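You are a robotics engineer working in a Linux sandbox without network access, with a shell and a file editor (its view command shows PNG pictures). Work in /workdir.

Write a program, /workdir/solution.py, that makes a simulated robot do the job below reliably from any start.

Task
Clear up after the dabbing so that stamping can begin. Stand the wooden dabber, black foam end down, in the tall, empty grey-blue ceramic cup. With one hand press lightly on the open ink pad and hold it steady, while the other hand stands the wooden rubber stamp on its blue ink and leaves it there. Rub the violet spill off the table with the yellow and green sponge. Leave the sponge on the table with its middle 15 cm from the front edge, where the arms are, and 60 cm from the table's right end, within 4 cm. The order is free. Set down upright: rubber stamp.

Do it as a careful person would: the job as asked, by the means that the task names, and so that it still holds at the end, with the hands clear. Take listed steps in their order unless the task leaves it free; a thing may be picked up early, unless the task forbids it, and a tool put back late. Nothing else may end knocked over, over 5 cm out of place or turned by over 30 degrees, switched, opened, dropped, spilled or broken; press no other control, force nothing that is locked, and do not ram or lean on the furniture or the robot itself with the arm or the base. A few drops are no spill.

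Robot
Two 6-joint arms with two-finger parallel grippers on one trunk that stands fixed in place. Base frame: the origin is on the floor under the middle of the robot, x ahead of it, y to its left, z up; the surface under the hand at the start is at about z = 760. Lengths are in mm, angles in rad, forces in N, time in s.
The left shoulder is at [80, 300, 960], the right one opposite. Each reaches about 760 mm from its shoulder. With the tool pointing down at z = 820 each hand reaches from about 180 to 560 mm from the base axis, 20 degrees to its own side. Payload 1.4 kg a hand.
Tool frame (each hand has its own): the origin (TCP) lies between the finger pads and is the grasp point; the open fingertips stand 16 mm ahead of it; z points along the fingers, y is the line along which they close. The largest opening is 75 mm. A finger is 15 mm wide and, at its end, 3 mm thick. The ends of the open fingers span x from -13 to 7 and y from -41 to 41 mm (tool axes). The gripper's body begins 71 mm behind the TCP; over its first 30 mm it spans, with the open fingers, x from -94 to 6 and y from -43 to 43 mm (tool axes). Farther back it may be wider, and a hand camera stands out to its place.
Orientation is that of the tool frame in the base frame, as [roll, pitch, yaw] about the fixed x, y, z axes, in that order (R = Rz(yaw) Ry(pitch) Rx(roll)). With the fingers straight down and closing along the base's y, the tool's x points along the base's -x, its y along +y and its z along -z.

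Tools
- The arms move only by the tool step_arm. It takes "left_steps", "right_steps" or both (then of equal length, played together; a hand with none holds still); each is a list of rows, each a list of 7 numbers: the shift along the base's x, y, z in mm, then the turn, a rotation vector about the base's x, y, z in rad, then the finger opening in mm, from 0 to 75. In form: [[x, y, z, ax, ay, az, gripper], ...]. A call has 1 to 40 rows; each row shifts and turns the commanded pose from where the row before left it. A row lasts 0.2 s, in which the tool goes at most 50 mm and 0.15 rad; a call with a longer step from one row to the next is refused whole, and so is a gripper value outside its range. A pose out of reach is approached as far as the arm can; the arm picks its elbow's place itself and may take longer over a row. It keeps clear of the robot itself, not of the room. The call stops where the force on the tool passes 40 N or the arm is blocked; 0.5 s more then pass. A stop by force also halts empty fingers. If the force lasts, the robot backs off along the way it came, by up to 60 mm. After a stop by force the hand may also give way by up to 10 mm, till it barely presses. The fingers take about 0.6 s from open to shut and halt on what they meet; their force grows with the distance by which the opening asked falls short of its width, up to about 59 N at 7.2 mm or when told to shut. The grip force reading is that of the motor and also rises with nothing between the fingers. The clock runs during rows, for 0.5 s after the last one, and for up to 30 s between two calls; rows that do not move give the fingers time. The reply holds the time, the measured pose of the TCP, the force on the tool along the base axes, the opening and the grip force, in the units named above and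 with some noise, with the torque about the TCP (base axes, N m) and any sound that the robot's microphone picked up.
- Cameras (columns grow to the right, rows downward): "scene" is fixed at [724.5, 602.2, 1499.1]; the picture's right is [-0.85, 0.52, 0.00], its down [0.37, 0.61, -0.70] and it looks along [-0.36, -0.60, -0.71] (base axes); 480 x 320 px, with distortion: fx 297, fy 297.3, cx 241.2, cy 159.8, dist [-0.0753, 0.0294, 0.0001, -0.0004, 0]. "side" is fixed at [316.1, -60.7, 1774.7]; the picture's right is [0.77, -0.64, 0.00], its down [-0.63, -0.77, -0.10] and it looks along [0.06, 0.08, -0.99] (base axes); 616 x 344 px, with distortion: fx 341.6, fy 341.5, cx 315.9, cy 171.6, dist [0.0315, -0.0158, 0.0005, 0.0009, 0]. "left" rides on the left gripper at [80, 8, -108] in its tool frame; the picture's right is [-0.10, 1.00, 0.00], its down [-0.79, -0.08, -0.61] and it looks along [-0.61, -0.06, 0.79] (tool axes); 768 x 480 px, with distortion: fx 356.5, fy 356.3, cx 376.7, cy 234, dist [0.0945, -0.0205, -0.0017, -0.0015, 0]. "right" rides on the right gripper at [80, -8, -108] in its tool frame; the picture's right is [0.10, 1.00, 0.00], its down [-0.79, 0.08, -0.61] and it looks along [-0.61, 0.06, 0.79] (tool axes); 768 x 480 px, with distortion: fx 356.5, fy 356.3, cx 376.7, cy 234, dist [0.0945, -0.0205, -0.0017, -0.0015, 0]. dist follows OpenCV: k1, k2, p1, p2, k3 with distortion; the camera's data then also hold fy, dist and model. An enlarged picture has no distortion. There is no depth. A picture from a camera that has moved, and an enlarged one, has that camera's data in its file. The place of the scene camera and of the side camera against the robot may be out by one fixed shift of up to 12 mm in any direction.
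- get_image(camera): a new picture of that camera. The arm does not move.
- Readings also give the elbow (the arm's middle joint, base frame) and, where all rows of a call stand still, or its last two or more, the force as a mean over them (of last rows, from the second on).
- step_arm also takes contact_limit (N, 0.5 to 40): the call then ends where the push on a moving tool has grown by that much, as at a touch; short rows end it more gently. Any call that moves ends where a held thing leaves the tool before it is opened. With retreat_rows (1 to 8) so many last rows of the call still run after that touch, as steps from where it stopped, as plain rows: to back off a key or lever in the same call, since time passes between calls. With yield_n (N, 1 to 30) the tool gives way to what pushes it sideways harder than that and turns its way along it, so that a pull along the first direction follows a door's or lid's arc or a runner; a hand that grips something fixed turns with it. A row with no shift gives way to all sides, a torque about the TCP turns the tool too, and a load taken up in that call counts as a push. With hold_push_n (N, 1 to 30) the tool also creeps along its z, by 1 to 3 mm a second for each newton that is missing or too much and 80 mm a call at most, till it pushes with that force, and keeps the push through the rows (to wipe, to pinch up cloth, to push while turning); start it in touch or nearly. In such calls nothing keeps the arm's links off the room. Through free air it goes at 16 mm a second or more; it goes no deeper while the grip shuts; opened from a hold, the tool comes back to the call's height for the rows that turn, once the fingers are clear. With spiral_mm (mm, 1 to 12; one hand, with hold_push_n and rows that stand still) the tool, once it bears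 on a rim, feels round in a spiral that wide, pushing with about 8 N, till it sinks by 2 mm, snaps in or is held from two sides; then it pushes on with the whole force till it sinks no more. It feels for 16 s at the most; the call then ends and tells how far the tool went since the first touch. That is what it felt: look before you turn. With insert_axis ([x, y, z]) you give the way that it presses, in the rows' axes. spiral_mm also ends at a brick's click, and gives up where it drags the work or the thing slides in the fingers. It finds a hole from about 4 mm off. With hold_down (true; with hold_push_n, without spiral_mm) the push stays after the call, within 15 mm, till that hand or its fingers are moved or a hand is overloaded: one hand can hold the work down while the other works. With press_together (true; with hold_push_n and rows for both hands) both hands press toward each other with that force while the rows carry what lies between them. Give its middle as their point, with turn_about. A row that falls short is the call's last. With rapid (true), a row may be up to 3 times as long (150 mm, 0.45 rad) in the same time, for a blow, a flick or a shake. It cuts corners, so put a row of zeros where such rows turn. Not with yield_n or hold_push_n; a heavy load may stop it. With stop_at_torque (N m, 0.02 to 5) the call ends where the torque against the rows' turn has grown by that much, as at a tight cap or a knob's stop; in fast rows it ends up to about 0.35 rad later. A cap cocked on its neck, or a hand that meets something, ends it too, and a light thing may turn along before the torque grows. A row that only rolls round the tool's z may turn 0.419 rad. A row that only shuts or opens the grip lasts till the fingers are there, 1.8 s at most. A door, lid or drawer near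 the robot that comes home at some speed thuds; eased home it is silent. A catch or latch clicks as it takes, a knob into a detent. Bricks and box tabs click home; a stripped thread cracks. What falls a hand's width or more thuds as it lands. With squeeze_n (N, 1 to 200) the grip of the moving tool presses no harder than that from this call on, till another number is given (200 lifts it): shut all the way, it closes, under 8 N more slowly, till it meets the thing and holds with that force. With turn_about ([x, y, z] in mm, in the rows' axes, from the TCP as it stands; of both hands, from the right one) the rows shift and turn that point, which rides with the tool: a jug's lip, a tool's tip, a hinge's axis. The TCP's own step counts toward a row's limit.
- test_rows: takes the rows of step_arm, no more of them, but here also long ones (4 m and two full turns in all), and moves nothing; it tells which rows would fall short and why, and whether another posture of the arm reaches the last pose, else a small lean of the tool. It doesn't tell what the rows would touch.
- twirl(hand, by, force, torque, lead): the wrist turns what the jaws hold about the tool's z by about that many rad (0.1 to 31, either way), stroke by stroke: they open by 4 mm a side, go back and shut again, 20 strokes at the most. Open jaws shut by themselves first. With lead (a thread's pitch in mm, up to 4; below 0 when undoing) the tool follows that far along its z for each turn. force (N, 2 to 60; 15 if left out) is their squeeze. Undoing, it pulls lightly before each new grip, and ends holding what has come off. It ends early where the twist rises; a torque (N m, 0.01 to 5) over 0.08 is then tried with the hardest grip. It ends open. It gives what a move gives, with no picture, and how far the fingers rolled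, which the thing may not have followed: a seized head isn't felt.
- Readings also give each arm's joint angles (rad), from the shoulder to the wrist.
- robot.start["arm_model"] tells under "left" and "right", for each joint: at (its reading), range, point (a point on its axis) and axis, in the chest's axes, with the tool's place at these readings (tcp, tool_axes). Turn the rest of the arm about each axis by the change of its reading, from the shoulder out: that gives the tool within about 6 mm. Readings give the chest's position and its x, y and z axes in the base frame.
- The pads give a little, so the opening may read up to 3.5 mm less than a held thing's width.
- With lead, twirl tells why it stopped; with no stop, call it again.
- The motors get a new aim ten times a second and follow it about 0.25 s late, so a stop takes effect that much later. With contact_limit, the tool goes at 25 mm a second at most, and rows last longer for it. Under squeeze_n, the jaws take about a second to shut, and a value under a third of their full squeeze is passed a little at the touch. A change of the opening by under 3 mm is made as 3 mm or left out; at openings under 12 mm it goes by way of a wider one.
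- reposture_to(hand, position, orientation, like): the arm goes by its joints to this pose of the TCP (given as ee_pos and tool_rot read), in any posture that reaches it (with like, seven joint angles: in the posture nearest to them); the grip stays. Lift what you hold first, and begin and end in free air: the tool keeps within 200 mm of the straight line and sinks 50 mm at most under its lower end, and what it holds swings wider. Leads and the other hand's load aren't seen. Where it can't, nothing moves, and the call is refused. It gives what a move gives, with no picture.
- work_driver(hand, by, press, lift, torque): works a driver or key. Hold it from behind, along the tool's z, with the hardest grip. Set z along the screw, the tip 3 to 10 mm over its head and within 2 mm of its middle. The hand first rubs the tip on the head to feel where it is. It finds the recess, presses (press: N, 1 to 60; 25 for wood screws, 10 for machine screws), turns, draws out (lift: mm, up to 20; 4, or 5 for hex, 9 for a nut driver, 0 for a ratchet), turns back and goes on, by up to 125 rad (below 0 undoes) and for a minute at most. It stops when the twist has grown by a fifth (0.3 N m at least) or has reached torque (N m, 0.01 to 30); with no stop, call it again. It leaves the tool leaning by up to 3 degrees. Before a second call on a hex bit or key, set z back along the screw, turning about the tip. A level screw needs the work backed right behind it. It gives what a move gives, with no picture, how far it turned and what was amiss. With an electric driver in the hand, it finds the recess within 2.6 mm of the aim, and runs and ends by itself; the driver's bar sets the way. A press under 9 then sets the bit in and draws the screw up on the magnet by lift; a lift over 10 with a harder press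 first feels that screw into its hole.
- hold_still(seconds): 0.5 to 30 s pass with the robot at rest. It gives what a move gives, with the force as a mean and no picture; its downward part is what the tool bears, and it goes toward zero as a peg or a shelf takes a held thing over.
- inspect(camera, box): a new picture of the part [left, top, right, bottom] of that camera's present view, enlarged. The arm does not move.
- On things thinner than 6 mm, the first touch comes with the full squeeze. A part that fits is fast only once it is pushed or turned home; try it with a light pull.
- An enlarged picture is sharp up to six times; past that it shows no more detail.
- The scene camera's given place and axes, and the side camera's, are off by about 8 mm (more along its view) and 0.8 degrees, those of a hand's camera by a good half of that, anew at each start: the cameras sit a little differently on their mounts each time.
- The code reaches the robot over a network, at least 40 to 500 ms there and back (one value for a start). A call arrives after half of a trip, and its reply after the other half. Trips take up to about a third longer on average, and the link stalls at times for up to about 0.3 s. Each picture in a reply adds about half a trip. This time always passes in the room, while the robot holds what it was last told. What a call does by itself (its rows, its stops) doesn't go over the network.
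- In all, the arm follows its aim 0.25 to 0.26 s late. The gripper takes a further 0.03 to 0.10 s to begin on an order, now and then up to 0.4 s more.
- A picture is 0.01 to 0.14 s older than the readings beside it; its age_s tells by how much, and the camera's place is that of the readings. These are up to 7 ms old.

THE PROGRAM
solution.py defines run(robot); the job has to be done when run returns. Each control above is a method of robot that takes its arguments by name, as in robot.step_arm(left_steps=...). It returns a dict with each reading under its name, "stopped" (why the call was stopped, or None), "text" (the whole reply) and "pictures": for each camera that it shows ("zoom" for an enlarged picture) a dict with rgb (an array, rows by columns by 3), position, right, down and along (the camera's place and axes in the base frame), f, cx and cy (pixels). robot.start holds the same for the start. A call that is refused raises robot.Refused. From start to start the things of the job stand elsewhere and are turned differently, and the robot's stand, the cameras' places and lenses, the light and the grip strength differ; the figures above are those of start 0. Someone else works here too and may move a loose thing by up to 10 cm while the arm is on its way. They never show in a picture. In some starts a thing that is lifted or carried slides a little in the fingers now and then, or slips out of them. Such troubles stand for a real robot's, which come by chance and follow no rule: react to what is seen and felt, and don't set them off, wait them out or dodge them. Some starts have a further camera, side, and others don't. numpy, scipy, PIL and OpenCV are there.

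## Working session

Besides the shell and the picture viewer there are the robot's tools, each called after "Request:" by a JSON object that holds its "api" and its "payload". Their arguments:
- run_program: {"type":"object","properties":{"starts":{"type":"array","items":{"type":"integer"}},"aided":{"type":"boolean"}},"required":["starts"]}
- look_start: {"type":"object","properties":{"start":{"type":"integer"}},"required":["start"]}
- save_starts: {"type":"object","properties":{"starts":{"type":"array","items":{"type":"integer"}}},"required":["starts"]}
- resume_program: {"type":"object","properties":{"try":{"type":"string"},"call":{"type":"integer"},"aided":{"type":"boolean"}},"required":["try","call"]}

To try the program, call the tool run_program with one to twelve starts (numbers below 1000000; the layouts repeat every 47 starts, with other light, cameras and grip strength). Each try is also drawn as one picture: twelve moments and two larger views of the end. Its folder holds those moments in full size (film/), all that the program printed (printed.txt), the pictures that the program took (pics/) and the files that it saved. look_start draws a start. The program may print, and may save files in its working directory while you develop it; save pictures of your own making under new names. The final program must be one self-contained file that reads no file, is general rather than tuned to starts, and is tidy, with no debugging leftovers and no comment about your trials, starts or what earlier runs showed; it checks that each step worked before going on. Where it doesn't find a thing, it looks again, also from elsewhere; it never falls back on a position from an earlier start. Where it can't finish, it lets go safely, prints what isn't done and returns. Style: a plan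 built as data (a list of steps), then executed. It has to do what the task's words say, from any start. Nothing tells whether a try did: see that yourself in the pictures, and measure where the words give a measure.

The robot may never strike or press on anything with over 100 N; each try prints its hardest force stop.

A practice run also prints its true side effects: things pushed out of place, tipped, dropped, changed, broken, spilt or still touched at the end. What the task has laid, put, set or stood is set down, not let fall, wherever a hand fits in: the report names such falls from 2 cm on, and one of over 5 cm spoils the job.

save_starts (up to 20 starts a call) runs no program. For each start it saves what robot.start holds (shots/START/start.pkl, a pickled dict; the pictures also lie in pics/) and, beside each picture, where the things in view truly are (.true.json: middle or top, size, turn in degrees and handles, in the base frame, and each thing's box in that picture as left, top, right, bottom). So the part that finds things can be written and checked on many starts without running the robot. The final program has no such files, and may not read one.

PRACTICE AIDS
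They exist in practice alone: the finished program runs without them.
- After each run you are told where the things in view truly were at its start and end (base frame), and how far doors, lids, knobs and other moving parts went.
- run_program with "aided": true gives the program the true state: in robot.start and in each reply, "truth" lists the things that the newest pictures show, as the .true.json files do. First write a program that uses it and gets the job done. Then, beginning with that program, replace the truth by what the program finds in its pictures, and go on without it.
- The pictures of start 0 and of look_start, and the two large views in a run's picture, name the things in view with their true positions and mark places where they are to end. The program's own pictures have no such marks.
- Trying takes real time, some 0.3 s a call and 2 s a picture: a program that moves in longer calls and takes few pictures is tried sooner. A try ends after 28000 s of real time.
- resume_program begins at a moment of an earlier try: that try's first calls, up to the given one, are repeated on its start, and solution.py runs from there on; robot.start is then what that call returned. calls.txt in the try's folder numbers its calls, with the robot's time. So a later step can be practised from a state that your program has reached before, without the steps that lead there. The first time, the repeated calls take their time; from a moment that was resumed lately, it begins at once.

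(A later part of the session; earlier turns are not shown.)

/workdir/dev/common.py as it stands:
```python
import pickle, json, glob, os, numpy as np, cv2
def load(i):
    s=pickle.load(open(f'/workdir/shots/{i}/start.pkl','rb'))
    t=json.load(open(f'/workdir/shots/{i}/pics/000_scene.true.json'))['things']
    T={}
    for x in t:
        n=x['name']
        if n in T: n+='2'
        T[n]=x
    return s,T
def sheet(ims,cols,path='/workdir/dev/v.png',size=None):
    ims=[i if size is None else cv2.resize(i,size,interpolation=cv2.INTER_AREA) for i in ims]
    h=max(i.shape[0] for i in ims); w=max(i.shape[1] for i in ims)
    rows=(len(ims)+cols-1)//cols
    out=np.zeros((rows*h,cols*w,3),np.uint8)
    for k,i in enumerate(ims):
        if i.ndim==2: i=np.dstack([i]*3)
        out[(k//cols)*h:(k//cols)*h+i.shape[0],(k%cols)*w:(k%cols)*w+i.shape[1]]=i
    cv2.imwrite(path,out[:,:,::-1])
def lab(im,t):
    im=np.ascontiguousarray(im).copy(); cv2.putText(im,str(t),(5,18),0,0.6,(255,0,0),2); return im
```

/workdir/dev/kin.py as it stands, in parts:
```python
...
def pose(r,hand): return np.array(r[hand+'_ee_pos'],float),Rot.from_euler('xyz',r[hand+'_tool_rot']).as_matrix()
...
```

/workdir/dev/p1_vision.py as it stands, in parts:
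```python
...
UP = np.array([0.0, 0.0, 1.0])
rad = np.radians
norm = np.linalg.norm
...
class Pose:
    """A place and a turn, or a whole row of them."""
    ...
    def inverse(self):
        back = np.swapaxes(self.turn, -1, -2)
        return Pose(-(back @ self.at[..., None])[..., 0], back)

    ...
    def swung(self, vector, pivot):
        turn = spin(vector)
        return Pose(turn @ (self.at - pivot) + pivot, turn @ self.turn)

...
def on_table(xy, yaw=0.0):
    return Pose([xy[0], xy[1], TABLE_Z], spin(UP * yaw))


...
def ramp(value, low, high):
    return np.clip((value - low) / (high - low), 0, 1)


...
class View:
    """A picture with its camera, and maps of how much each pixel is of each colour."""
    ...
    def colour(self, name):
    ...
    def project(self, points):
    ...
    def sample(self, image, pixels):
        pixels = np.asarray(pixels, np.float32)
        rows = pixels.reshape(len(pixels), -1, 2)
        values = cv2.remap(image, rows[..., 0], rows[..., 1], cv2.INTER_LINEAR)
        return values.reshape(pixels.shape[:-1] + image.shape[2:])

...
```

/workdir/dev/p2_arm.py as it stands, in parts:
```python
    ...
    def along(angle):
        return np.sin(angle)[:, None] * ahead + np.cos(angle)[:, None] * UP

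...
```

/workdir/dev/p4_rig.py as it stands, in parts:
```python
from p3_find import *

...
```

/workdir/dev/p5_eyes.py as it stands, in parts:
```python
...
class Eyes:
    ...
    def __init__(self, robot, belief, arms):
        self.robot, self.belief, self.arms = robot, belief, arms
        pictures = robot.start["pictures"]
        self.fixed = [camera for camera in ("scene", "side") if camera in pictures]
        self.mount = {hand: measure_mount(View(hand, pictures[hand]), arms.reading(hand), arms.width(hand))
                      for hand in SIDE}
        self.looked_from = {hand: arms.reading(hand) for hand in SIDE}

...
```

Request:
{"api": "run_program", "payload": {"starts": [1], "aided": true}}

```text
start 1: the program ran to its end; ended at 98 s after 80 calls; force stops 0; side effects: sponge is still touched; picture: runs/008_start1/film.png
truly, at the start (base frame, mm): varnish dabber middle [387.0, 87.0, 810.0], turned -66.0 degrees; brush pot middle [575.0, -130.0, 807.0], turned 7.0 degrees; rubber stamp middle [408.0, 144.0, 799.0], turned 170.0 degrees; ink pad middle [547.0, 18.0, 768.0], turned -146.0 degrees; ink pad top [527.0, 48.0, 774.0], turned -146.0 degrees; sponge middle [436.0, -254.0, 776.0]; craft table top [688.0, -100.0, 760.0], turned -90.0 degrees; yellow wide brush middle [660.0, 359.0, 765.0], turned 3.0 degrees; paint palette middle [694.0, -297.0, 765.0], turned -89.0 degrees; turntable plate middle [700.0, 230.0, 801.0], turned to -0.0 degrees (shut 0.0, open 360.0); old silver disc middle [640.0, 480.0, 761.0], turned -78.0 degrees; painting turntable middle [700.0, 230.0, 776.0], turned -90.0 degrees; paint rag middle [637.0, -516.0, 761.0], its own corners [[556.0, -449.0, 761.0], [575.0, -596.0, 763.0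], [717.0, -581.0, 767.0], [704.0, -436.0, 762.0]], 100% lying open; yellow wide brush bristles middle [753.0, 364.0, 766.0], turned to 0.3 degrees (shut 0.0, open 65.0); half-painted disc middle [746.0, -119.0, 761.0], turned 12.0 degrees; sanding block middle [650.0, 610.0, 775.0], turned -5.0 degrees
truly, at the end (base frame, mm): varnish dabber middle [571.0, -128.0, 816.0], turned -70.0 degrees; brush pot middle [575.0, -130.0, 807.0], turned 7.0 degrees; rubber stamp middle [528.0, 52.0, 813.0], turned -147.0 degrees; ink pad middle [547.0, 18.0, 768.0], turned -146.0 degrees; ink pad top [527.0, 48.0, 774.0], turned -146.0 degrees; sponge middle [436.0, -253.0, 813.0]; craft table top [688.0, -100.0, 760.0], turned -90.0 degrees; paint palette middle [694.0, -297.0, 765.0], turned -89.0 degrees; paint rag middle [637.0, -516.0, 761.0], its own corners [[556.0, -449.0, 761.0], [575.0, -596.0, 763.0], [717.0, -581.0, 767.0], [704.0, -436.0, 762.0]], 100% lying open; half-painted disc middle [746.0, -119.0, 761.0], turned 12.0 degrees; brown flat brush bristles middle [745.0, -68.0, 766.0], turned to 0.2 degrees (shut 0.0, open 65.0); brown flat brush middle [790.0, -142.0, 765.0], turned 121.0 degrees; rinse jar middle [770.0, -465.0, 805.0], turned -90.0 degrees
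truly, parts that move: turntable plate turns from 0 (shut) to 360 (open) degrees: -0 at the start, -0 to -0 on the way, -0 at the end; yellow wide brush bristles turns from 0 (shut) to 65 (open) degrees: 0.3 at the start, 0.3 to 0.3 on the way, 0.3 at the end; brown flat brush bristles turns from 0 (shut) to 65 (open) degrees: 0.2 at the start, 0.2 to 0.2 on the way, 0.2 at the end
```

```bash
cd /workdir; cat > dev/looks.py <<'EOF'
import sys,glob
from common import *
fs=sorted(glob.glob('/workdir/runs/%s/look*.jpg'%sys.argv[1]))
if len(sys.argv)>2: fs=[fs[int(k)-1] for k in sys.argv[2:]]
n=len(fs); c=4 if n>6 else 3 if n>4 else 2
w=1536//c
sheet([cv2.imread(f)[:,:,::-1] for f in fs],c,size=(w,w*480//768))
EOF
cut -c1-190 runs/008_start1/log.txt; cd dev; python3 looks.py 008_start1
```

```text
   1.4 #1   l 3 [ 0.  0. 70.] -> [395.9 301.7 949.2] F [-4.7 -0.3 -3.4] w 75.0 0.1   
   3.0 #2   l 5 [-135.9   28.3   20.8] -> [262.6 332.3 976.8] F [ 6.4 -0.9  1.3] w 75.0 0.1   
   4.2 #3   r 3 [ 0.  0. 70.] -> [ 395.8 -299.1  949.8] F [-2.3  0.2 -2.6] w 75.0 0.1   
   5.8 #4   r 5 [-135.8  -30.9   20.2] -> [ 263.2 -328.9  974.4] F [5.  0.9 3.1] w 75.0 0.0   
   5.8 #6     sight scene dabber OK [0.97, 1.0, 1.75] [-14.   -3.4 -19.5] err [10.1  4.3  0. ] tilt 0
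   5.8 #7     sight scene stamp OK [0.9, 1.0, 2.85] [-11.5  -0.8 -18.1] err [1.7 0.6 2. ] tilt 0
   5.8 #8     sight scene cup OK [0.89, 1.0, 0.25] [ 0.7 -2.7 -3.1] err [1.1 1.4 0.5] tilt 0
   5.8 #9     sight scene pad OK [0.72, 1.0, 1.43] [ 0.5  1.8 -0.5] err [3.  3.6 0. ] tilt 0
   5.8 #10     sight scene sponge OK [1.0, 1.0, 2.41] [4.8 6.2 7.4] err [3.7 4.6 0. ] tilt None
   5.8 #11     sight side dabber OK [0.85, 1.0, 1.17] [-17.5  -9.5  -3.6] err [-0.6 -1.   0. ] tilt 0
   5.8 #11     sight side stamp OK [0.94, 1.0, 5.32] [ 5.7  2.3 -2.5] err [-1.8 -1.4  2. ] tilt 0
   5.8 #11     sight side cup NO [0.47, 1.0, 5.3] [ 2.4  0.  13.3] err [-3.6 -2.   0.5] tilt 0
   5.8 #11     sight side pad OK [0.97, 1.0, 1.87] [-5.4  0.4 17.8] err [-4.5  0.3  0. ] tilt 0
   5.8 #11     sight side sponge OK [0.84, 1.0, 1.13] [-2.6  2.2 11.5] err [-2.9  0.5  0. ] tilt None
   5.8 #11 missing []
   5.8 #11 plan 0.9040392620665147 right [ 32.1  55.7 -76.6]
  12.1 #12   r 12 [ 76.1 350.3 -49.6] -> [337.6  17.8 927.4] F [2.2 1.4 0.5] w 46.0 0.1   
  12.1 #13     sight right stamp OK [0.87, 1.0, 3.56] [ 2.6 13.9  2.4] err [-2.5  7.7  2. ] tilt 0
  12.1 #13     sight right dabber OK [0.71, 1.0, 4.92] [ 3.1 -2.6 -0. ] err [-0.3  3.7  0. ] tilt 0
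  12.1 #13 look 1 right dabber 0.71 cam [-1.1 -1.4 -1.1] [-0.8  0.6 -1.9] 
  12.1 #13 plan 1.0 right [ 32.1  55.7 -76.6]
  13.9 #14   r 3 [ 38.6  48.8 -27.6] -> [375.3  64.7 897. ] F [-0.1 -0.8  1.9] w 46.0 0.1   
  14.9 #15   r 1 [0.9 1.9 2.8] -> [378.9  67.6 901.6] F [-0.8 -0.5 -0.5] w 46.0 0.0   
  15.6 #16   r 1 [-2.7 -1.  -1.8] -> [377.7  69.1 901.3] F [-3.1 -2.9  0.1] w 46.0 0.0   
  16.4 #17   r 1 [-1.5 -2.5 -1.5] -> [376.1  68.  899.4] F [1.4 0.8 0.5] w 46.0 0.1   
  16.4 #18     sight right stamp OK [0.96, 1.0, 3.38] [ 0.6  2.9 -0.5] err [0.2 6.8 2. ] tilt 0
  16.4 #18     sight right dabber OK [0.67, 0.83, 2.26] [-0.7 -4.6  2.9] err [0.1 4.7 0. ] tilt 0
  16.4 #18 look 2 right dabber 0.56 cam [-1.  -1.3 -3.3] [ 0.1  0.3 -2. ] 
  18.3 #19   r 6 [ 11.   22.9 -50. ] -> [382.5  86.9 848.2] F [-4.6 -4.9  1.1] w 46.0 0.0   
  19.2 #20   r 1 [4.6 4.  1.2] -> [388.8  91.5 851.4] F [-5.5 -4.9  0.3] w 46.0 0.1   
  19.9 #21   r 1 [-1.7 -0.6 -2. ] -> [388.4  92.8 851.1] F [-3.9 -6.   1.3] w 46.0 0.0   
  20.7 #22   r 1 [-1.3 -1.9 -1.7] -> [388.3  91.9 850.6] F [0.3 0.4 1.5] w 46.0 0.0   
  22.9 #23   r 5 [0. 0. 0.] -> [388.   91.7 849.2] F [-0.5 -0.8  1.1] w 7.8 38.1 {'squeeze_n': 35}  
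  24.4 #24   r 5 [ 0.  0. 40.] -> [384.4  88.  874.5] F [ 0.2 -0.2 -2.9] w 7.8 37.6   
  25.9 #25   r 2 [ 3.6  3.7 14.7] -> [388.7  92.8 889.6] F [ 2.   0.9 -1.5] w 7.8 29.6   
  25.9 #26 look 3 right None 0.00 cam [-0.9 -1.2 -3. ] [ 0.1  0.3 -1.9] load 0.60 at [54.5 -0.  66.4] axis [-64.6   0.1 -76.4] err [1.3 4.6 1.7]
  29.5 #27   r 12 [  76.7 -216.4   47.7] -> [ 466.2 -122.1  944.9] F [-5.9 -1.3 -2.8] w 7.8 28.6   
  29.5 #28     sight right stamp OK [1.0, 1.0, 1.46] [-1.5 -0.5 -1.1] err [-0.1  5.8  2. ] tilt 0
  29.5 #28     sight right pad OK [0.99, 0.74, 1.63] [ 2.  -0.2 -0.4] err [1.5 6.1 0. ] tilt 0
  29.5 #28     sight right cup OK [0.81, 0.9, 0.49] [ 1.   0.9 -0.8] err [1.4 4.2 0.5] tilt 0
  29.5 #28 look 4 right cup 0.73 cam [-0.6 -0.1 -1.9] [ 0.3  0.3 -2.2] load 0.86 at [54.6  0.5 67.2] axis [-60.5  -0.7 -79.6] err [ 1.6  0.8 -1.3]
  31.9 #29   r 7 [112.2  -1.1  27.5] -> [ 575.6 -122.6  979.9] F [-7.3 -1.8 -2.8] w 7.8 28.7   
  32.7 #30   r 1 [ 2.8 -0.6 -7.5] -> [ 578.3 -123.1  968.7] F [-9.7 -0.7 -3.1] w 7.8 29.3   
  33.5 #31   r 1 [ 0.1 -0.1  3.7] -> [ 579.7 -122.9  971.8] F [5.3 1.3 1.2] w 7.8 29.1   
  36.2 #32   r 11 [  -1.3   -0.3 -104.4] -> [ 578.9 -122.4  866.4] F [-2.7 -0.9  0.8] w 7.8 28.2   
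  37.4 #33   r 3 [ -0.5  -0.8 -10. ] -> [ 579.2 -122.5  859.5] F [4.3 1.1 0.7] w 7.8 28.7   
  38.1 #34   r 1 [-0.8 -0.7 -3.1] -> [ 577.4 -123.2  854.7] F [1.5 1.  0.8] w 7.8 28.4   
  39.5 #35   r 4 [0. 0. 0.] -> [ 576.8 -123.2  853.1] F [-2.1  0.3  1. ] w 29.6 0.1   
  41.2 #36   r 6 [-12.  -21.   53.8] -> [ 563.8 -145.   896. ] F [-1.1  0.8 -2.5] w 29.6 0.0   
  41.2 #37     sight right dabber NO [0.07, 0.87, 3.82] [ -5.8 -10.2   0.1] err [5.4 2.2 3. ] tilt 0
  41.2 #37     sight right stamp OK [1.0, 1.0, 3.0] [ 1.1  0.9 -2.5] err [0.1 5.1 2. ] tilt 0
  41.2 #37     sight right pad OK [0.74, 1.0, 3.74] [ 0.6 -3.7  0.1] err [1.6 5.  0. ] tilt 0
  41.2 #37     sight right cup OK [0.83, 0.85, 1.73] [ 1.9 -0.   1. ] err [2.  3.4 0.5] tilt 0
  41.2 #37 look 5 right cup 0.70 cam [-1.3  1.2 -1.3] [ 0.4  0.7 -2.1] 
  44.4 #38   r 11 [-302.5 -186.2   75.3] -> [ 268.2 -332.9  984.1] F [ 1.5 -0.8  0.6] w 29.6 0.0   
  44.4 #38 plan 1.0 left [  8.9  50.7 -85.7]
  49.7 #39   l 19 [ 153.  -144.8  -87.8] -> [412.5 188.1 892. ] F [-2.9  1.   2.1] w 65.9 0.0   
  49.7 #40     sight left dabber NO [0.07, 1.0, 11.58] [-10.8  11.2 -48. ] err [5.4 2.2 3. ] tilt 0
  49.7 #40     sight left cup OK [0.74, 1.0, 0.54] [ 1.9  1.  -7. ] err [2.3 3.4 0.5] tilt 0
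  49.7 #40     sight left pad OK [0.76, 0.98, 1.13] [-1.9 -3.2 -1.5] err [1.1 4.1 0. ] tilt 0
  49.7 #40     sight left stamp OK [0.95, 1.0, 3.11] [-1.2 -3.1 -3.4] err [-0.7  2.3  2. ] tilt 0
  49.7 #40 look 6 left stamp 0.95 cam [1.5 2.2 1.9] [-0.8 -0.3 -0.8] 
  49.7 #40 plan 1.0 left [  8.9  50.7 -85.7]
  50.9 #41   l 1 [  0.6 -21.9 -18.1] -> [417.7 166.  875.1] F [-2.9  1.1  0.5] w 65.9 0.1   
  51.7 #42   l 1 [-4.6  0.2 -1.2] -> [411.5 164.4 871.8] F [-6.2  1.3  0.1] w 65.9 0.1   
  52.4 #43   l 1 [1.6 1.8 2.1] -> [412.3 165.9 872.5] F [ 1.8 -0.4  0.9] w 65.9 0.0   
  52.4 #44     sight left dabber NO [0.17, 1.0, 21.83] [ 8.6 27.8 -5. ] err [5.4 2.2 3. ] tilt 0
  52.4 #44     sight left cup OK [0.73, 1.0, 1.01] [ 2.5 -0.6  0.8] err [1.5 2.4 0.5] tilt 0
  52.4 #44     sight left pad OK [0.74, 0.91, 0.42] [-0.2  1.2  0.2] err [0.6 3.9 0. ] tilt 0
  52.4 #44     sight left stamp OK [0.92, 1.0, 1.14] [-1.  -1.6 -1.4] err [-0.8  2.3  2. ] tilt 0
  52.4 #44 look 7 left stamp 0.92 cam [1.3 2.  1.9] [-0.7 -0.2 -1.1] 
  54.4 #45   l 6 [ -5.6 -19.2 -54.9] -> [410.1 145.8 821.2] F [-3.2  2.7  1.8] w 65.9 0.1   
  55.2 #46   l 1 [-3.4  0.9 -3.6] -> [405.6 147.  815.7] F [-6.1  2.   1.8] w 65.9 0.1   
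  56.0 #47   l 1 [ 1.1 -0.3  1.9] -> [405.  147.6 815.7] F [-2.9 -0.6  2.1] w 65.9 0.2   
  56.9 #48   l 1 [ 1.7 -0.9  1.9] -> [408.2 146.1 818.2] F [ 4.  -1.4  0.1] w 65.9 0.1   
  59.2 #49   l 5 [0. 0. 0.] -> [406.1 145.7 817.6] F [-0.4  0.3  0.6] w 30.0 29.9 {'squeeze_n': 35}  
  60.8 #50   l 5 [ 0.  0. 40.] -> [403.5 147.3 848. ] F [ 0.6  0.  -3. ] w 30.0 30.1   
  60.8 #51     sight left dabber NO [0.17, 1.0, 19.59] [ 6.4 26.1 -5.4] err [5.4 2.2 3. ] tilt 0
  60.8 #51     sight left cup OK [0.65, 1.0, 0.76] [-1.2  0.7  1. ] err [1.3 2.4 0.5] tilt 0
  60.8 #51     sight left pad OK [0.81, 0.74, 0.59] [-1.   2.2  1.4] err [0.4 3.8 0. ] tilt 0
  60.8 #51 look 8 left None 0.00 cam [1.7 1.7 1.2] [-0.7 -0.  -1.1] load 0.84 at [23.8  1.1 57.9] axis [-50.9  -2.  -86.1] err [-2.  -2.5  0.2]
  64.5 #52   l 12 [ -4.  -84.1  74.6] -> [400.4  63.8 931. ] F [-1.   0.8 -0.9] w 30.0 30.0   
  64.5 #53     sight left dabber NO [0.14, 0.6, 4.22] [-13.    3.1  -6. ] err [5.4 2.2 3. ] tilt 0
  64.5 #53     sight left pad OK [0.99, 0.93, 3.2] [ 2.6 -6.8  1.9] err [0.4 3.1 0. ] tilt 0
  64.5 #53 look 9 left pad 0.93 cam [ 0.6  2.9 -0.1] [ 0.5  0.5 -1. ] load 0.95 at [24.3  0.9 56.6] axis [-51.6  -1.6 -85.6] err [ 0.  -3.9  0.6]
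  66.9 #54   l 7 [122.6  -8.3 -55.9] -> [522.1  54.2 877.2] F [-10.1   3.   -1.2] w 30.0 29.8   
  68.2 #55   l 4 [  0.9   1.3 -32.1] -> [525.9  53.3 849.3] F [0.  0.3 2.3] w 30.0 30.0   
  69.0 #56   l 1 [-2.9  2.2 -4.2] -> [522.9  56.  841.8] F [ 1.8 -0.5  1.4] w 30.0 29.9   
  69.8 #57   l 1 [ 0.1 -0.5  3.3] -> [522.4  55.6 841.7] F [-4.1  1.5 -1. ] w 30.0 30.0   
  70.5 #58   l 1 [ 0.6 -0.1  3.4] -> [521.8  55.8 841.6] F [-2.   0.  -0.1] w 30.0 29.6   
  71.3 #59   l 1 [ 1.2 -0.3  3.5] -> [521.8  56.  841.7] F [-1.4  0.3 -0.9] w 30.0 30.0   
  72.2 #60   l 2 [ 1.2 -0.5 -7.6] -> [525.4  54.9 839.8] F [ 3.7 -1.1  0.8] w 30.0 29.9   
  73.2 #61   l 2 [-2.4  0.6 -5.7] -> [523.   55.6 837.6] F [-3.5  0.5  0.1] w 30.0 30.2   
  74.0 #62   l 1 [ 0.  -0.1 -3.5] -> [523.7  55.2 837.8] F [1.3 0.4 0.9] w 30.0 29.9   
  74.7 #63   l 1 [-0.7  0.3 -3.7] -> [523.9  56.2 835.4] F [0.2 0.2 3. ] w 30.0 29.6   
  76.3 #64   l 4 [0. 0. 0.] -> [524.4  55.7 833.3] F [ 0.8 -0.7  1.8] w 59.8 0.1   
  78.0 #65   l 6 [-8.3 19.  56.2] -> [511.8  75.9 872.7] F [ 1.5 -0.3 -2.4] w 59.8 0.1   
  79.0 #66   l 2 [ 4.3 -1.2 16.8] -> [516.3  74.4 890.3] F [ 1.6 -1.3 -2.4] w 59.8 0.1   
  79.0 #67     sight left dabber NO [0.19, 1.0, 13.48] [-19.5  11.8  -7.9] err [5.4 2.2 3. ] tilt 0
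  79.0 #67     sight left cup OK [0.62, 1.0, 1.46] [ 4.2 -4.7  1. ] err [1.5 1.4 0.5] tilt 0
  79.0 #67     sight left pad OK [0.79, 0.77, 0.52] [-0.9 -0.4 -1.1] err [0.4 2.9 0. ] tilt 0
  79.0 #67     sight left sponge OK [0.97, 0.88, 1.53] [-0.5  1.1 -2. ] err [1.8 3.3 0. ] tilt None
  79.0 #67     sight left stamp OK [0.85, 1.0, 0.82] [ 2.   2.1 -0.4] err [0.5 0.8 2. ] tilt 0
  79.0 #67 look 10 left stamp 0.85 cam [ 0.3  2.8 -0.6] [ 0.7  0.7 -1.7] 
  83.1 #68   l 16 [-256.6  252.8   80.3] -> [264.3 326.5 981.2] F [3.7 0.9 1.3] w 59.8 0.1   
  83.1 #68 plan 0.9984203796191196 right [ 17.4   0.  -98.5]
  86.2 #69   r 9 [ 161.9   88.6 -105. ] -> [ 423.5 -247.2  880.4] F [-3.7 -1.3  0.4] w 75.0 0.0   
  86.2 #70     sight right dabber NO [0.12, 0.76, 17.62] [-22.1  -7.9 -11.1] err [5.4 2.2 3. ] tilt 0
  86.2 #70     sight right sponge OK [1.0, 1.0, 1.05] [-2.8 -0.7 -0.1] err [1.  2.7 0. ] tilt None
  86.2 #70 look 11 right sponge 1.00 cam [-0.  -0.4 -0.4] [ 0.5  0.2 -2. ] 
  87.4 #71   r 2 [  7.  -11.2 -36.1] -> [ 434.6 -254.8  846.8] F [2.3 0.5 2.5] w 75.0 0.1   
  88.2 #72   r 1 [-4.1 -3.6 -2.5] -> [ 430.7 -257.4  842.9] F [-5.1  0.7  0.9] w 75.0 0.0   
  88.2 #73     sight right sponge OK [1.0, 1.0, 2.37] [-0.  -2.9 -0.3] err [1.2 2.2 0. ] tilt None
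  88.2 #73 look 12 right sponge 1.00 cam [-0.3  1.4  0.3] [ 0.3 -0.1 -2.1] 
  89.1 #74   r 1 [ 0.3 -3.3  0.7] -> [ 431.1 -260.9  843. ] F [-3.4  0.9  0.7] w 75.0 0.2   
  91.1 #75   r 7 [  4.5   5.5 -60.8] -> [ 435.7 -256.7  784.1] F [ 0.3 -0.5  1.6] w 75.0 0.2   
  91.8 #76   r 1 [-0.1  1.3 -1.9] -> [ 434.1 -255.4  780.9] F [-0.6  0.1  1.3] w 75.0 0.0   
  95.7 #77   r 5 [0. 0. 0.] -> [ 435.3 -255.8  781. ] F [4.5 0.3 1.6] w 31.1 13.2 {'squeeze_n': 20}  
  97.2 #78   r 5 [ 0.  0. 40.] -> [ 429.6 -255.3  809.6] F [ 0.1 -0.2 -1.6] w 26.7 16.2   
  98.2 #79   r 2 [ 5.7 -0.5 11.4] -> [ 435.9 -256.   821.5] F [ 3.4  0.7 -1.7] w 26.7 16.1   
  98.2 #79 True
  98.2 #80 look 13 right None 0.00 cam [-0.3  1.3  0.3] [ 0.3 -0.1 -2.1] load 0.42 at [ 0.3 -0.1 21.6] axis [-17.4   0.7 -98.5] err [1.8 0.9 3.5]
```

View /workdir/dev/v.png

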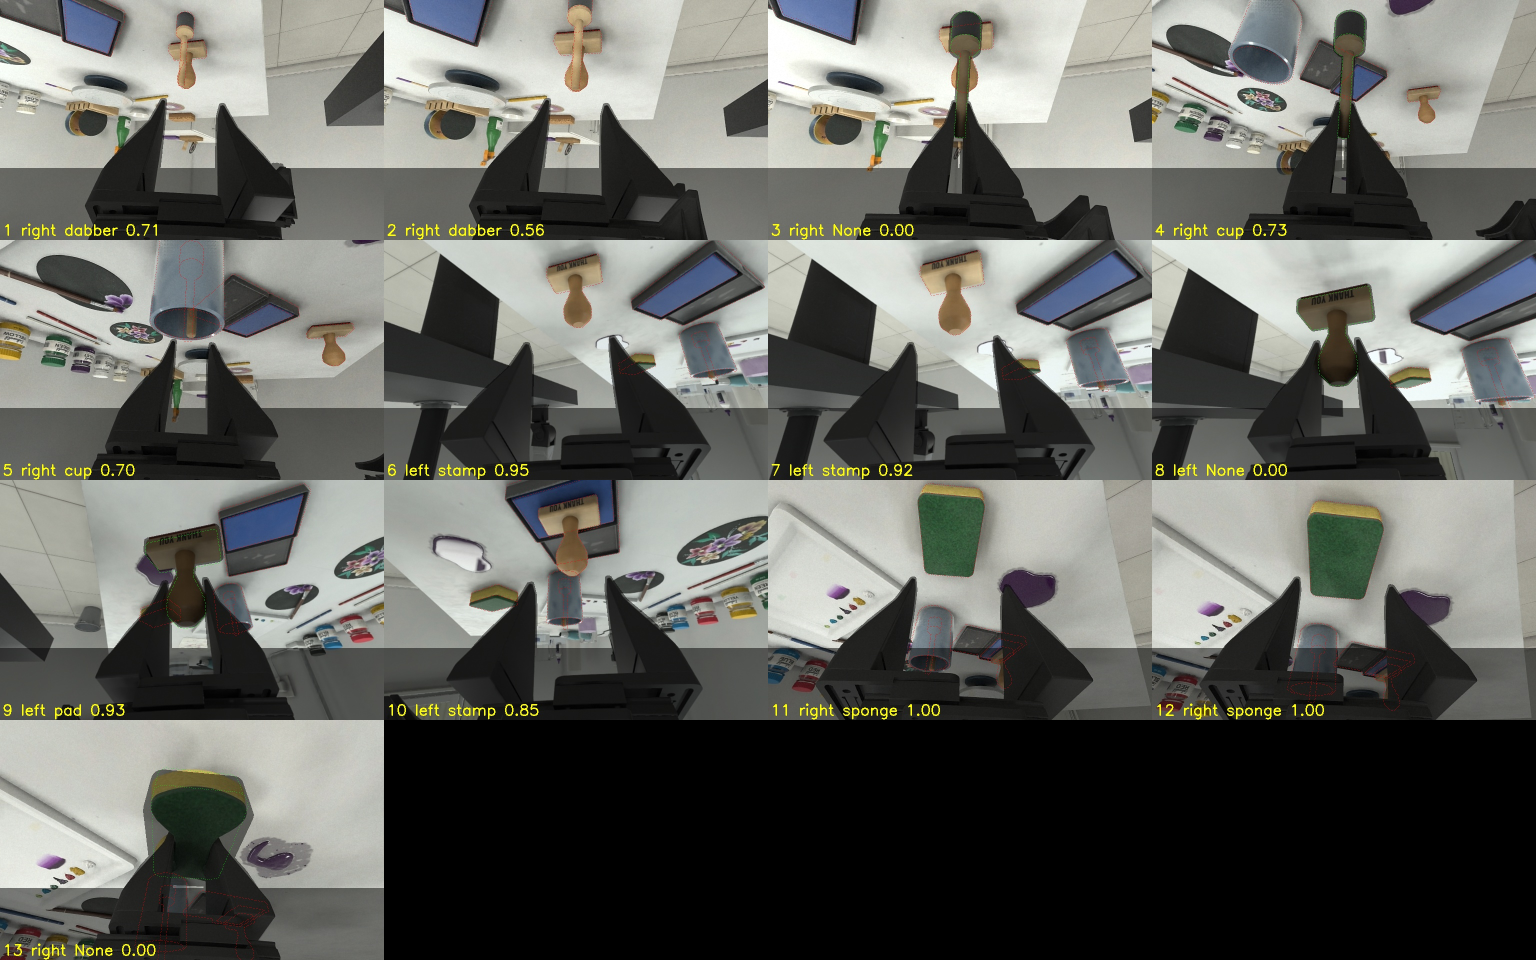

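```bash
cd /workdir/dev; ls ../runs/008_start1/pics | tail -8; python3 - <<'EOF'
from common import *
fs=sorted(glob.glob('/workdir/runs/008_start1/pics/*right.png'))[-3:]
ims=[cv2.imread(f)[:,:,::-1][130:330,440:680] for f in fs]
sheet(ims,3,size=(480,400))
EOF
```

```text
080_left.json
080_left.png
084_right.json
084_right.png
088_right.json
088_right.png
096_right.json
096_right.png
```

View /workdir/dev/v.png

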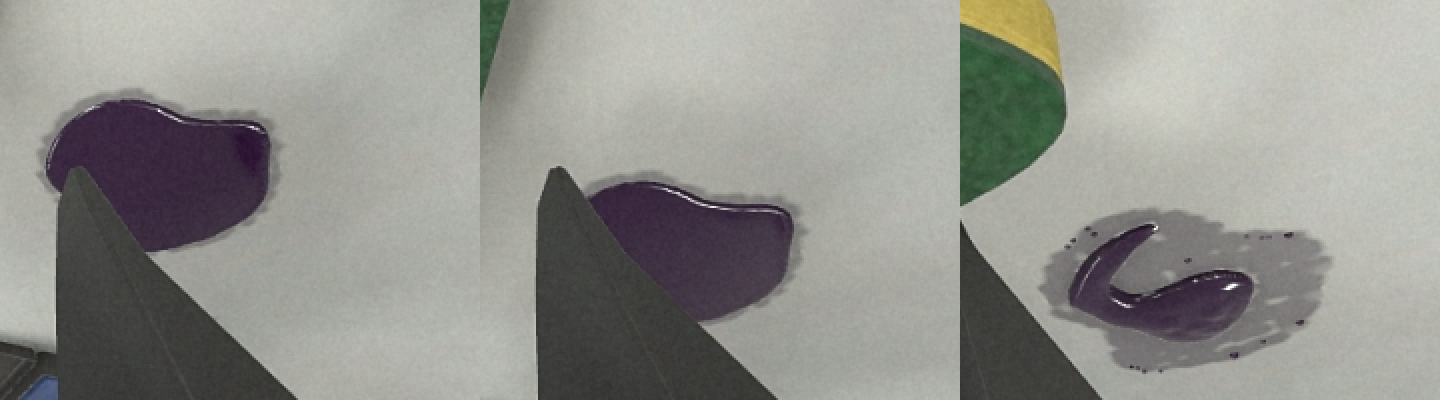

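View /workdir/runs/008_start1/film.png

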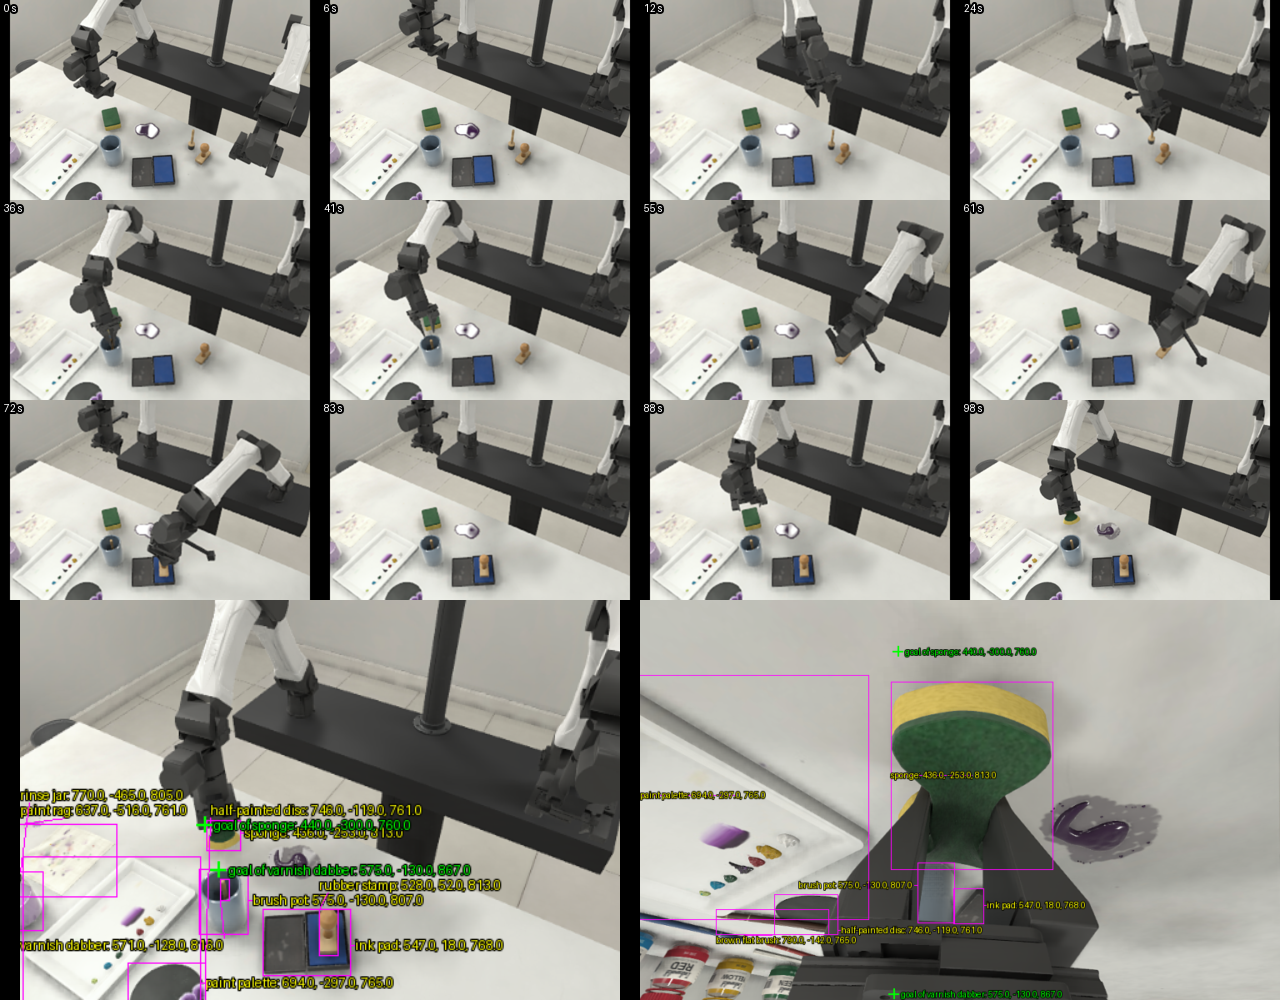

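```bash
cd /workdir/dev; cat > p3b_table.py <<'EOF'
from p3_find import *


# ---------------------------------------------------------------- the table and the spill

def patch(frame, xs, ys):
    """A grid of points on the table, along the axes of a pose."""
    x, y = np.meshgrid(xs, ys, indexing="ij")
    return frame(np.stack([x, y, np.zeros(x.shape)], -1))


def overhead(view, image, points):
    """What a view's image holds at points on the table, and which of them it shows."""
    pixels = view.project(points)
    ahead = (points - view.eye.at) @ view.eye.turn[:, 2] > 0.45 * norm(points - view.eye.at, axis=-1)
    return view.sample(image, pixels), ahead & (view.sample(view.open, pixels) > 0.99)


def find_edge(views, frame, across, along, turns):
    """Finds where the light table top gives way to the darker floor.

    Tries lines near the frame's y axis, with the table toward its x. Gives the length of edge seen
    and a frame on the best line.
    """
    best = (0.0, frame)
    step = across[1] - across[0]
    for turn in turns:
        tried = frame.swung(UP * turn, frame.at)
        points, length = patch(tried, across, along), 0.0
        for view in views:
            light, seen = overhead(view, view.light, points)
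            inner, outer = np.minimum(light[4:-2], light[6:]), np.maximum(light[2:-4], light[:-6])
            clear = ramp(inner, 0.78, 0.9) * ramp(light[4:-2] / light[2:-4], 1.03, 1.12) * ramp(inner / outer, 1.0, 1.08)
            clear *= 0.4 + 0.6 * ramp(outer, 0.4, 0.6)
            length = length + (clear * (seen[6:] & seen[:-6])).sum(1) * (along[1] - along[0])
        length = np.convolve(length, [0.3, 0.4, 0.3], "same")
        if length.max() > best[0]:
            best = (length.max(), tried * Pose([across[3] + step * np.argmax(length), 0, 0]))
    return best


def find_spill(view, area):
    """The points of a grid on the table that lie in its largest violet blot."""
    violet, seen = overhead(view, view.colour("violet"), area)
    marked = ((violet > 0.45) & seen).astype(np.uint8)
    count, labels = cv2.connectedComponents(cv2.dilate(marked, np.ones((5, 5), np.uint8)))
    blots = [area[(labels == k) & (marked > 0)] for k in range(1, count)]
    return max(blots, key=len, default=np.zeros((0, 3)))
EOF
sed -i 's/from p3_find import/from p3b_table import/' p4_rig.py
cat > t14.py <<'EOF'
from dv import *
from p3b_table import *
import time
for i in range(47):
    s,T=load(i); t=T['craft table']; F=on_table(t['top'],rad(t['yaw']+90)); C=F*Pose([-400,-800,0])
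    V=[View(c,s['pictures'][c]) for c in('scene','side')]; o='%2d'%i
    for vs in (V[:1],V[1:],V):
        t0=time.time(); L,E=find_edge(vs,on_table([400,0]),np.arange(-300,200,5.),np.arange(-600,600,12.),rad(np.arange(-60,61,1.)))
        o+=' | %4d d%4d a%4.1f'%(L,C.inverse()(E.at)[0],np.degrees(E.yaw-F.yaw))
    for v in V:
        p=find_spill(v,patch(E,np.arange(0,330,3.),np.arange(-450,450,3.))); o+=' | %4d %s'%(len(p)*9,C.inverse()(p.mean(0))[:2].round() if len(p) else '')
    print(o, np.ptp(p,axis=0)[:2].round(), 'cup',round(norm(p.mean(0)[:2]-T['brush pot']['centre'][:2])))
print(time.time()-t0)
EOF
python3 t14.py
```

```text
 0 |  163 d-134 a24.0 |  137 d 156 a38.0 |  256 d 165 a37.0 | 1620 [445. 811.] | 1566 [430. 811.] [52. 41.] cup 201
 1 |    0 d 112 a 0.0 |  128 d -31 a-7.0 |    0 d 112 a 0.0 | 1548 [136. 804.] | 1845 [121. 785.] [24. 93.] cup 167
 2 |  166 d 151 a39.0 |  391 d   7 a 0.0 |  227 d 150 a40.0 | 1674 [456. 796.] | 1530 [442. 823.] [51. 40.] cup 228
 3 |  660 d   7 a 0.0 |    0 d  12 a 0.0 |    0 d  12 a 0.0 | 5472 [117. 804.] | 5328 [101. 802.] [72. 93.] cup 170
 4 |  393 d  17 a 0.0 |  114 d 160 a-47.0 |    0 d  62 a 0.0 | 5040 [122. 815.] | 5319 [108. 801.] [72. 93.] cup 159
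 5 |  141 d 178 a-41.0 |    0 d  62 a 0.0 |    0 d  62 a 0.0 | 4455 [115. 793.] | 5391 [119. 801.] [75. 93.] cup 110
 6 |  136 d -78 a21.0 |  143 d  -4 a-59.0 |    0 d  62 a 0.0 | 5121 [116. 823.] | 5193 [117. 818.] [72. 93.] cup 164
 7 |  110 d  85 a11.0 |  272 d  12 a 0.0 |  195 d  26 a14.0 | 4815 [ 90. 779.] | 5445 [122. 791.] [75. 96.] cup 100
 8 |  107 d  86 a45.0 |  139 d  75 a27.0 |  223 d 144 a59.0 | 1323 [488. 940.] | 1296 [492. 935.] [40. 62.] cup 335
 9 |  101 d 145 a-33.0 |  100 d -44 a-51.0 |  132 d 126 a-47.0 | 1602 [425. 830.] | 1512 [443. 815.] [51. 40.] cup 196
10 |    0 d  12 a 0.0 |    0 d  12 a 0.0 |    0 d  12 a 0.0 | 5157 [124. 829.] | 5292 [118. 807.] [72. 93.] cup 216
11 |  664 d -13 a 0.0 |    0 d  12 a 0.0 |    0 d  12 a 0.0 | 5625 [100. 792.] | 5454 [114. 797.] [75. 96.] cup 166
12 |  117 d 153 a40.0 |  398 d  17 a 0.0 |    0 d  62 a 0.0 | 4140 [116. 803.] | 5319 [127. 797.] [72. 93.] cup 152
13 |  169 d  96 a10.0 |  100 d  16 a-53.0 |    0 d  62 a 0.0 | 5022 [120. 790.] | 5301 [108. 793.] [72. 93.] cup 199
14 |    0 d 112 a 0.0 |  119 d 165 a44.0 |    0 d 112 a 0.0 | 2952 [127. 784.] | 2763 [125. 794.] [33. 93.] cup 103
15 |    0 d  62 a 0.0 |  149 d 131 a39.0 |    0 d  62 a 0.0 | 4914 [114. 794.] | 5202 [118. 804.] [72. 93.] cup 137
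16 |  365 d  17 a-1.0 |  139 d 129 a45.0 |    0 d  62 a 0.0 | 5202 [126. 786.] | 5319 [115. 792.] [72. 93.] cup 109
17 |  152 d 155 a36.0 |  146 d  93 a45.0 |  253 d 105 a43.0 | 1494 [434. 826.] | 1593 [441. 814.] [52. 40.] cup 206
18 |  143 d 126 a-46.0 |    0 d  12 a 0.0 |    0 d  12 a 0.0 | 5679 [ 95. 811.] | 5526 [117. 805.] [75. 96.] cup 162
19 |  607 d  26 a 1.0 |  465 d   7 a 0.0 |  608 d  26 a 1.0 | 4995 [136. 803.] | 5301 [122. 807.] [73. 93.] cup 220
20 |  208 d  77 a 9.0 |  773 d   7 a-1.0 |  311 d  77 a 9.0 | 4824 [118. 784.] | 5175 [119. 788.] [68. 95.] cup 156
21 |   75 d 132 a60.0 |  121 d 120 a26.0 |    0 d  62 a 0.0 | 3654 [114. 817.] | 5193 [116. 803.] [69. 93.] cup 142
22 |    0 d 112 a 0.0 |  581 d   7 a 0.0 |    0 d 112 a 0.0 | 2709 [128. 785.] | 3672 [130. 786.] [42. 93.] cup 94
23 |  149 d 204 a-52.0 |  152 d 173 a40.0 |    0 d 112 a 0.0 | 3384 [130. 794.] | 3600 [131. 795.] [42. 90.] cup 93
24 |    0 d  62 a 0.0 |  147 d 150 a40.0 |    0 d  62 a 0.0 | 5229 [ 96. 801.] | 4869 [112. 805.] [66. 93.] cup 111
25 |    0 d  12 a 0.0 |  111 d-132 a-32.0 |    0 d  12 a 0.0 | 4959 [124. 795.] | 5526 [111. 809.] [75. 96.] cup 186
26 |   85 d -72 a-55.0 |  104 d  85 a48.0 |    0 d  62 a 0.0 | 5535 [ 99. 802.] | 5301 [102. 802.] [72. 93.] cup 218
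27 |    0 d 112 a 0.0 |  125 d  91 a36.0 |    0 d 112 a 0.0 | 3906 [132. 783.] | 1791 [121. 795.] [24. 90.] cup 220
28 |    0 d  62 a 0.0 |  300 d  22 a 2.0 |    0 d  62 a 0.0 | 2394 [107. 786.] | 5463 [127. 802.] [72. 96.] cup 213
29 |   77 d -62 a-17.0 |  132 d 139 a60.0 |    0 d  62 a 0.0 | 5058 [128. 788.] | 5139 [113. 803.] [69. 93.] cup 194
30 |    0 d 112 a 0.0 |  128 d 159 a18.0 |    0 d 112 a 0.0 | 2313 [123. 800.] | 2700 [125. 789.] [33. 93.] cup 183
31 |  122 d  84 a-55.0 |  379 d  -3 a 0.0 |    0 d  62 a 0.0 | 5418 [104. 797.] | 5211 [108. 793.] [72. 93.] cup 150
32 |  553 d  12 a 1.0 |  105 d -18 a-53.0 |    0 d  12 a 0.0 | 5427 [127. 780.] | 5472 [124. 804.] [75. 96.] cup 138
33 |  190 d  91 a-7.0 |  322 d   2 a 0.0 |  255 d 101 a-10.0 | 4374 [134. 779.] | 4941 [116. 796.] [67. 95.] cup 149
34 |    0 d  62 a 0.0 |    0 d  62 a 0.0 |    0 d  62 a 0.0 | 5274 [118. 782.] | 5328 [111. 802.] [72. 93.] cup 217
35 |  158 d 150 a92.0 |  152 d 111 a68.0 |  189 d 112 a69.0 | 3195 [119. 792.] | 5022 [112. 810.] [78. 89.] cup 101
36 |  325 d  12 a 1.0 |   97 d  33 a-50.0 |    0 d  62 a 0.0 | 5175 [125. 811.] | 5418 [116. 798.] [75. 96.] cup 198
37 |    0 d  62 a 0.0 |  607 d   2 a 1.0 |    0 d  62 a 0.0 | 4590 [133. 828.] | 5319 [113. 798.] [72. 96.] cup 201
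38 |    0 d  12 a 0.0 |    0 d  12 a 0.0 |    0 d  12 a 0.0 | 5544 [117. 807.] | 5490 [120. 792.] [75. 93.] cup 203
39 |  383 d  -7 a-1.0 |  110 d 151 a57.0 |    0 d  62 a 0.0 | 5526 [101. 798.] | 5490 [114. 781.] [72. 96.] cup 287
40 |  180 d 250 a30.0 |  535 d  -3 a 0.0 |    0 d 112 a 0.0 | 1575 [120. 799.] | 2493 [124. 789.] [30. 93.] cup 180
41 |  121 d 209 a32.0 |  522 d  -3 a 0.0 |  204 d  74 a21.0 | 2772 [122. 784.] | 4608 [113. 803.] [67. 94.] cup 225
42 |  151 d 173 a-42.0 |  526 d   7 a 0.0 |    0 d  62 a 0.0 | 3915 [121. 800.] | 5193 [119. 808.] [72. 93.] cup 98
43 |  104 d 164 a-45.0 |  124 d 146 a-32.0 |  182 d 213 a-30.0 | 1557 [454. 809.] | 1557 [441. 815.] [54. 41.] cup 176
44 |    0 d  12 a 0.0 |  215 d   7 a 4.0 |    0 d  12 a 0.0 | 5787 [ 84. 812.] | 5463 [101. 798.] [72. 96.] cup 217
45 |    0 d  62 a 0.0 |  127 d 182 a39.0 |    0 d  62 a 0.0 | 2799 [ 91. 817.] | 5364 [115. 800.] [72. 93.] cup 105
46 |  148 d 180 a-24.0 |  162 d 211 a25.0 |    0 d  62 a 0.0 | 5256 [108. 787.] | 5337 [104. 798.] [72. 93.] cup 165
0.2596862316131592/workdir/dev/p3b_table.py:33: RuntimeWarning: divide by zero encountered in divide
  clear = ramp(inner, 0.78, 0.9) * ramp(light[4:-2] / light[2:-4], 1.03, 1.12) * ramp(inner / outer, 1.0, 1.08)
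/workdir/dev/p3b_table.py:33: RuntimeWarning: invalid value encountered in divide
  clear = ramp(inner, 0.78, 0.9) * ramp(light[4:-2] / light[2:-4], 1.03, 1.12) * ramp(inner / outer, 1.0, 1.08)
```

```bash
cd /workdir/dev; python3 - <<'EOF'
s=open('p3b_table.py').read()
a=s.index("            light, seen = overhead(view, view.light"); b=s.index("            length = length +")
s=s[:a]+'''            light, seen = overhead(view, view.light, points)
            inner, outer = np.minimum(light[4:-2], light[6:]), np.maximum(light[2:-4], light[:-6])
            clear = ramp(inner, 0.72, 0.88) * ramp(light[4:-2] - light[2:-4], 0.02, 0.09) * ramp(inner - outer, 0.0, 0.07)
            clear *= 0.4 + 0.6 * ramp(outer, 0.4, 0.6)
'''+s[b:]
open('p3b_table.py','w').write(s)
EOF
python3 t14.py | cut -c1-56 | paste - -
```

```text
 0 |  342 d-197 a 1.0 |  637 d  -8 a 0.0 |  816 d  -3 a 	 1 |  383 d-128 a 0.0 |  725 d -13 a 0.0 |  727 d -13 a 
 2 |  439 d  22 a 0.0 |  455 d   7 a 0.0 |  559 d  17 a-	 3 |  734 d   7 a 0.0 |  343 d  -7 a-1.0 |  735 d   7 a 
 4 |  437 d  17 a 0.0 |  420 d  -3 a 0.0 |  531 d   7 a-	 5 |  692 d  12 a-1.0 |  563 d   7 a 0.0 | 1079 d  12 a 
 6 |  344 d-188 a 0.0 |  515 d   7 a 0.0 |  854 d   7 a 	 7 |  616 d -22 a-2.0 |  330 d  12 a 0.0 |  707 d -22 a-
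 8 |  277 d-208 a 0.0 |  406 d  -8 a 0.0 |  674 d  -8 a 	 9 |  524 d -13 a 0.0 |  554 d   2 a 0.0 |  661 d  -2 a-
10 |  616 d  12 a 0.0 |  376 d   7 a 0.0 |  922 d  12 a 	11 |  715 d -13 a 0.0 |  431 d   2 a 0.0 |  731 d -13 a 
12 |  336 d-198 a 0.0 |  446 d  17 a 0.0 |  563 d  12 a 	13 |  340 d   7 a 0.0 |  526 d  -3 a 0.0 |  655 d  -3 a 
14 |  475 d   2 a-1.0 |  485 d   2 a 0.0 |  821 d   2 a 	15 |  525 d   7 a 0.0 |  449 d   7 a 0.0 |  975 d   7 a 
16 |  420 d  17 a-1.0 |  477 d   2 a 0.0 |  584 d   7 a 	17 |  329 d-198 a 0.0 |  441 d   2 a 0.0 |  638 d   2 a 
18 |  900 d -18 a 0.0 |  406 d   7 a 0.0 |  916 d -18 a 	19 |  664 d  26 a 1.0 |  510 d   7 a 0.0 |  668 d  26 a 
20 |  630 d   7 a 0.0 |  844 d   7 a-1.0 | 1333 d   7 a 	21 |  676 d   7 a 0.0 |  690 d   7 a 0.0 | 1367 d   7 a 
22 |  388 d-148 a 0.0 |  627 d   7 a 0.0 |  891 d   7 a 	23 |  517 d  12 a 1.0 |  559 d  12 a 0.0 | 1060 d  12 a 
24 |  670 d -17 a 1.0 |  451 d   2 a 0.0 |  680 d -17 a 	25 |  687 d  12 a 1.0 |  336 d   2 a 0.0 |  730 d  12 a 
26 |  533 d -13 a 0.0 |  685 d  -8 a 0.0 | 1098 d -13 a 	27 |  429 d  12 a 0.0 |  778 d  -8 a 0.0 |  781 d  -8 a 
28 |  305 d  -8 a 0.0 |  600 d  12 a 0.0 |  601 d  12 a 	29 |  852 d  22 a-1.0 |  314 d   2 a 0.0 |  861 d  22 a-
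30 |  452 d  -3 a 0.0 |  737 d   2 a 0.0 | 1087 d  -3 a 	31 |  487 d  -8 a 0.0 |  438 d  -3 a 0.0 |  810 d  -3 a 
32 |  593 d  12 a 1.0 |  303 d  12 a 0.0 |  873 d  12 a 	33 |  418 d  27 a 0.0 |  386 d   2 a 0.0 |  428 d  27 a 
34 |  705 d   7 a 0.0 |  449 d  -3 a 0.0 |  945 d   7 a 	35 |  302 d 264 a 5.0 |  318 d   4 a 1.0 |  570 d   4 a 
36 |  366 d  17 a 1.0 |  558 d   7 a 0.0 |  776 d   7 a 	37 |  636 d  27 a 0.0 |  665 d   2 a 1.0 |  712 d  -3 a 
38 |  604 d   7 a 0.0 |  378 d   7 a-1.0 |  982 d   7 a 	39 |  453 d  -7 a-1.0 |  425 d   2 a 0.0 |  550 d  -7 a-
40 |  484 d  -8 a 0.0 |  612 d  -3 a 0.0 |  958 d  -3 a 	41 |  469 d  -3 a 0.0 |  580 d  -3 a 0.0 | 1050 d  -3 a 
42 |  395 d   7 a 0.0 |  621 d   7 a 0.0 | 1017 d   7 a 	43 |  389 d  17 a 0.0 |  560 d  -2 a-1.0 |  561 d  -2 a-
44 |  693 d -28 a 0.0 |  423 d  -8 a 0.0 |  711 d -28 a 	45 |  665 d  -7 a 1.0 |  584 d   2 a 0.0 |  809 d  -7 a 
46 |  694 d  -2 a-1.0 |  376 d  -8 a 0.0 |  946 d  -2 a-	0.2243647575378418
```

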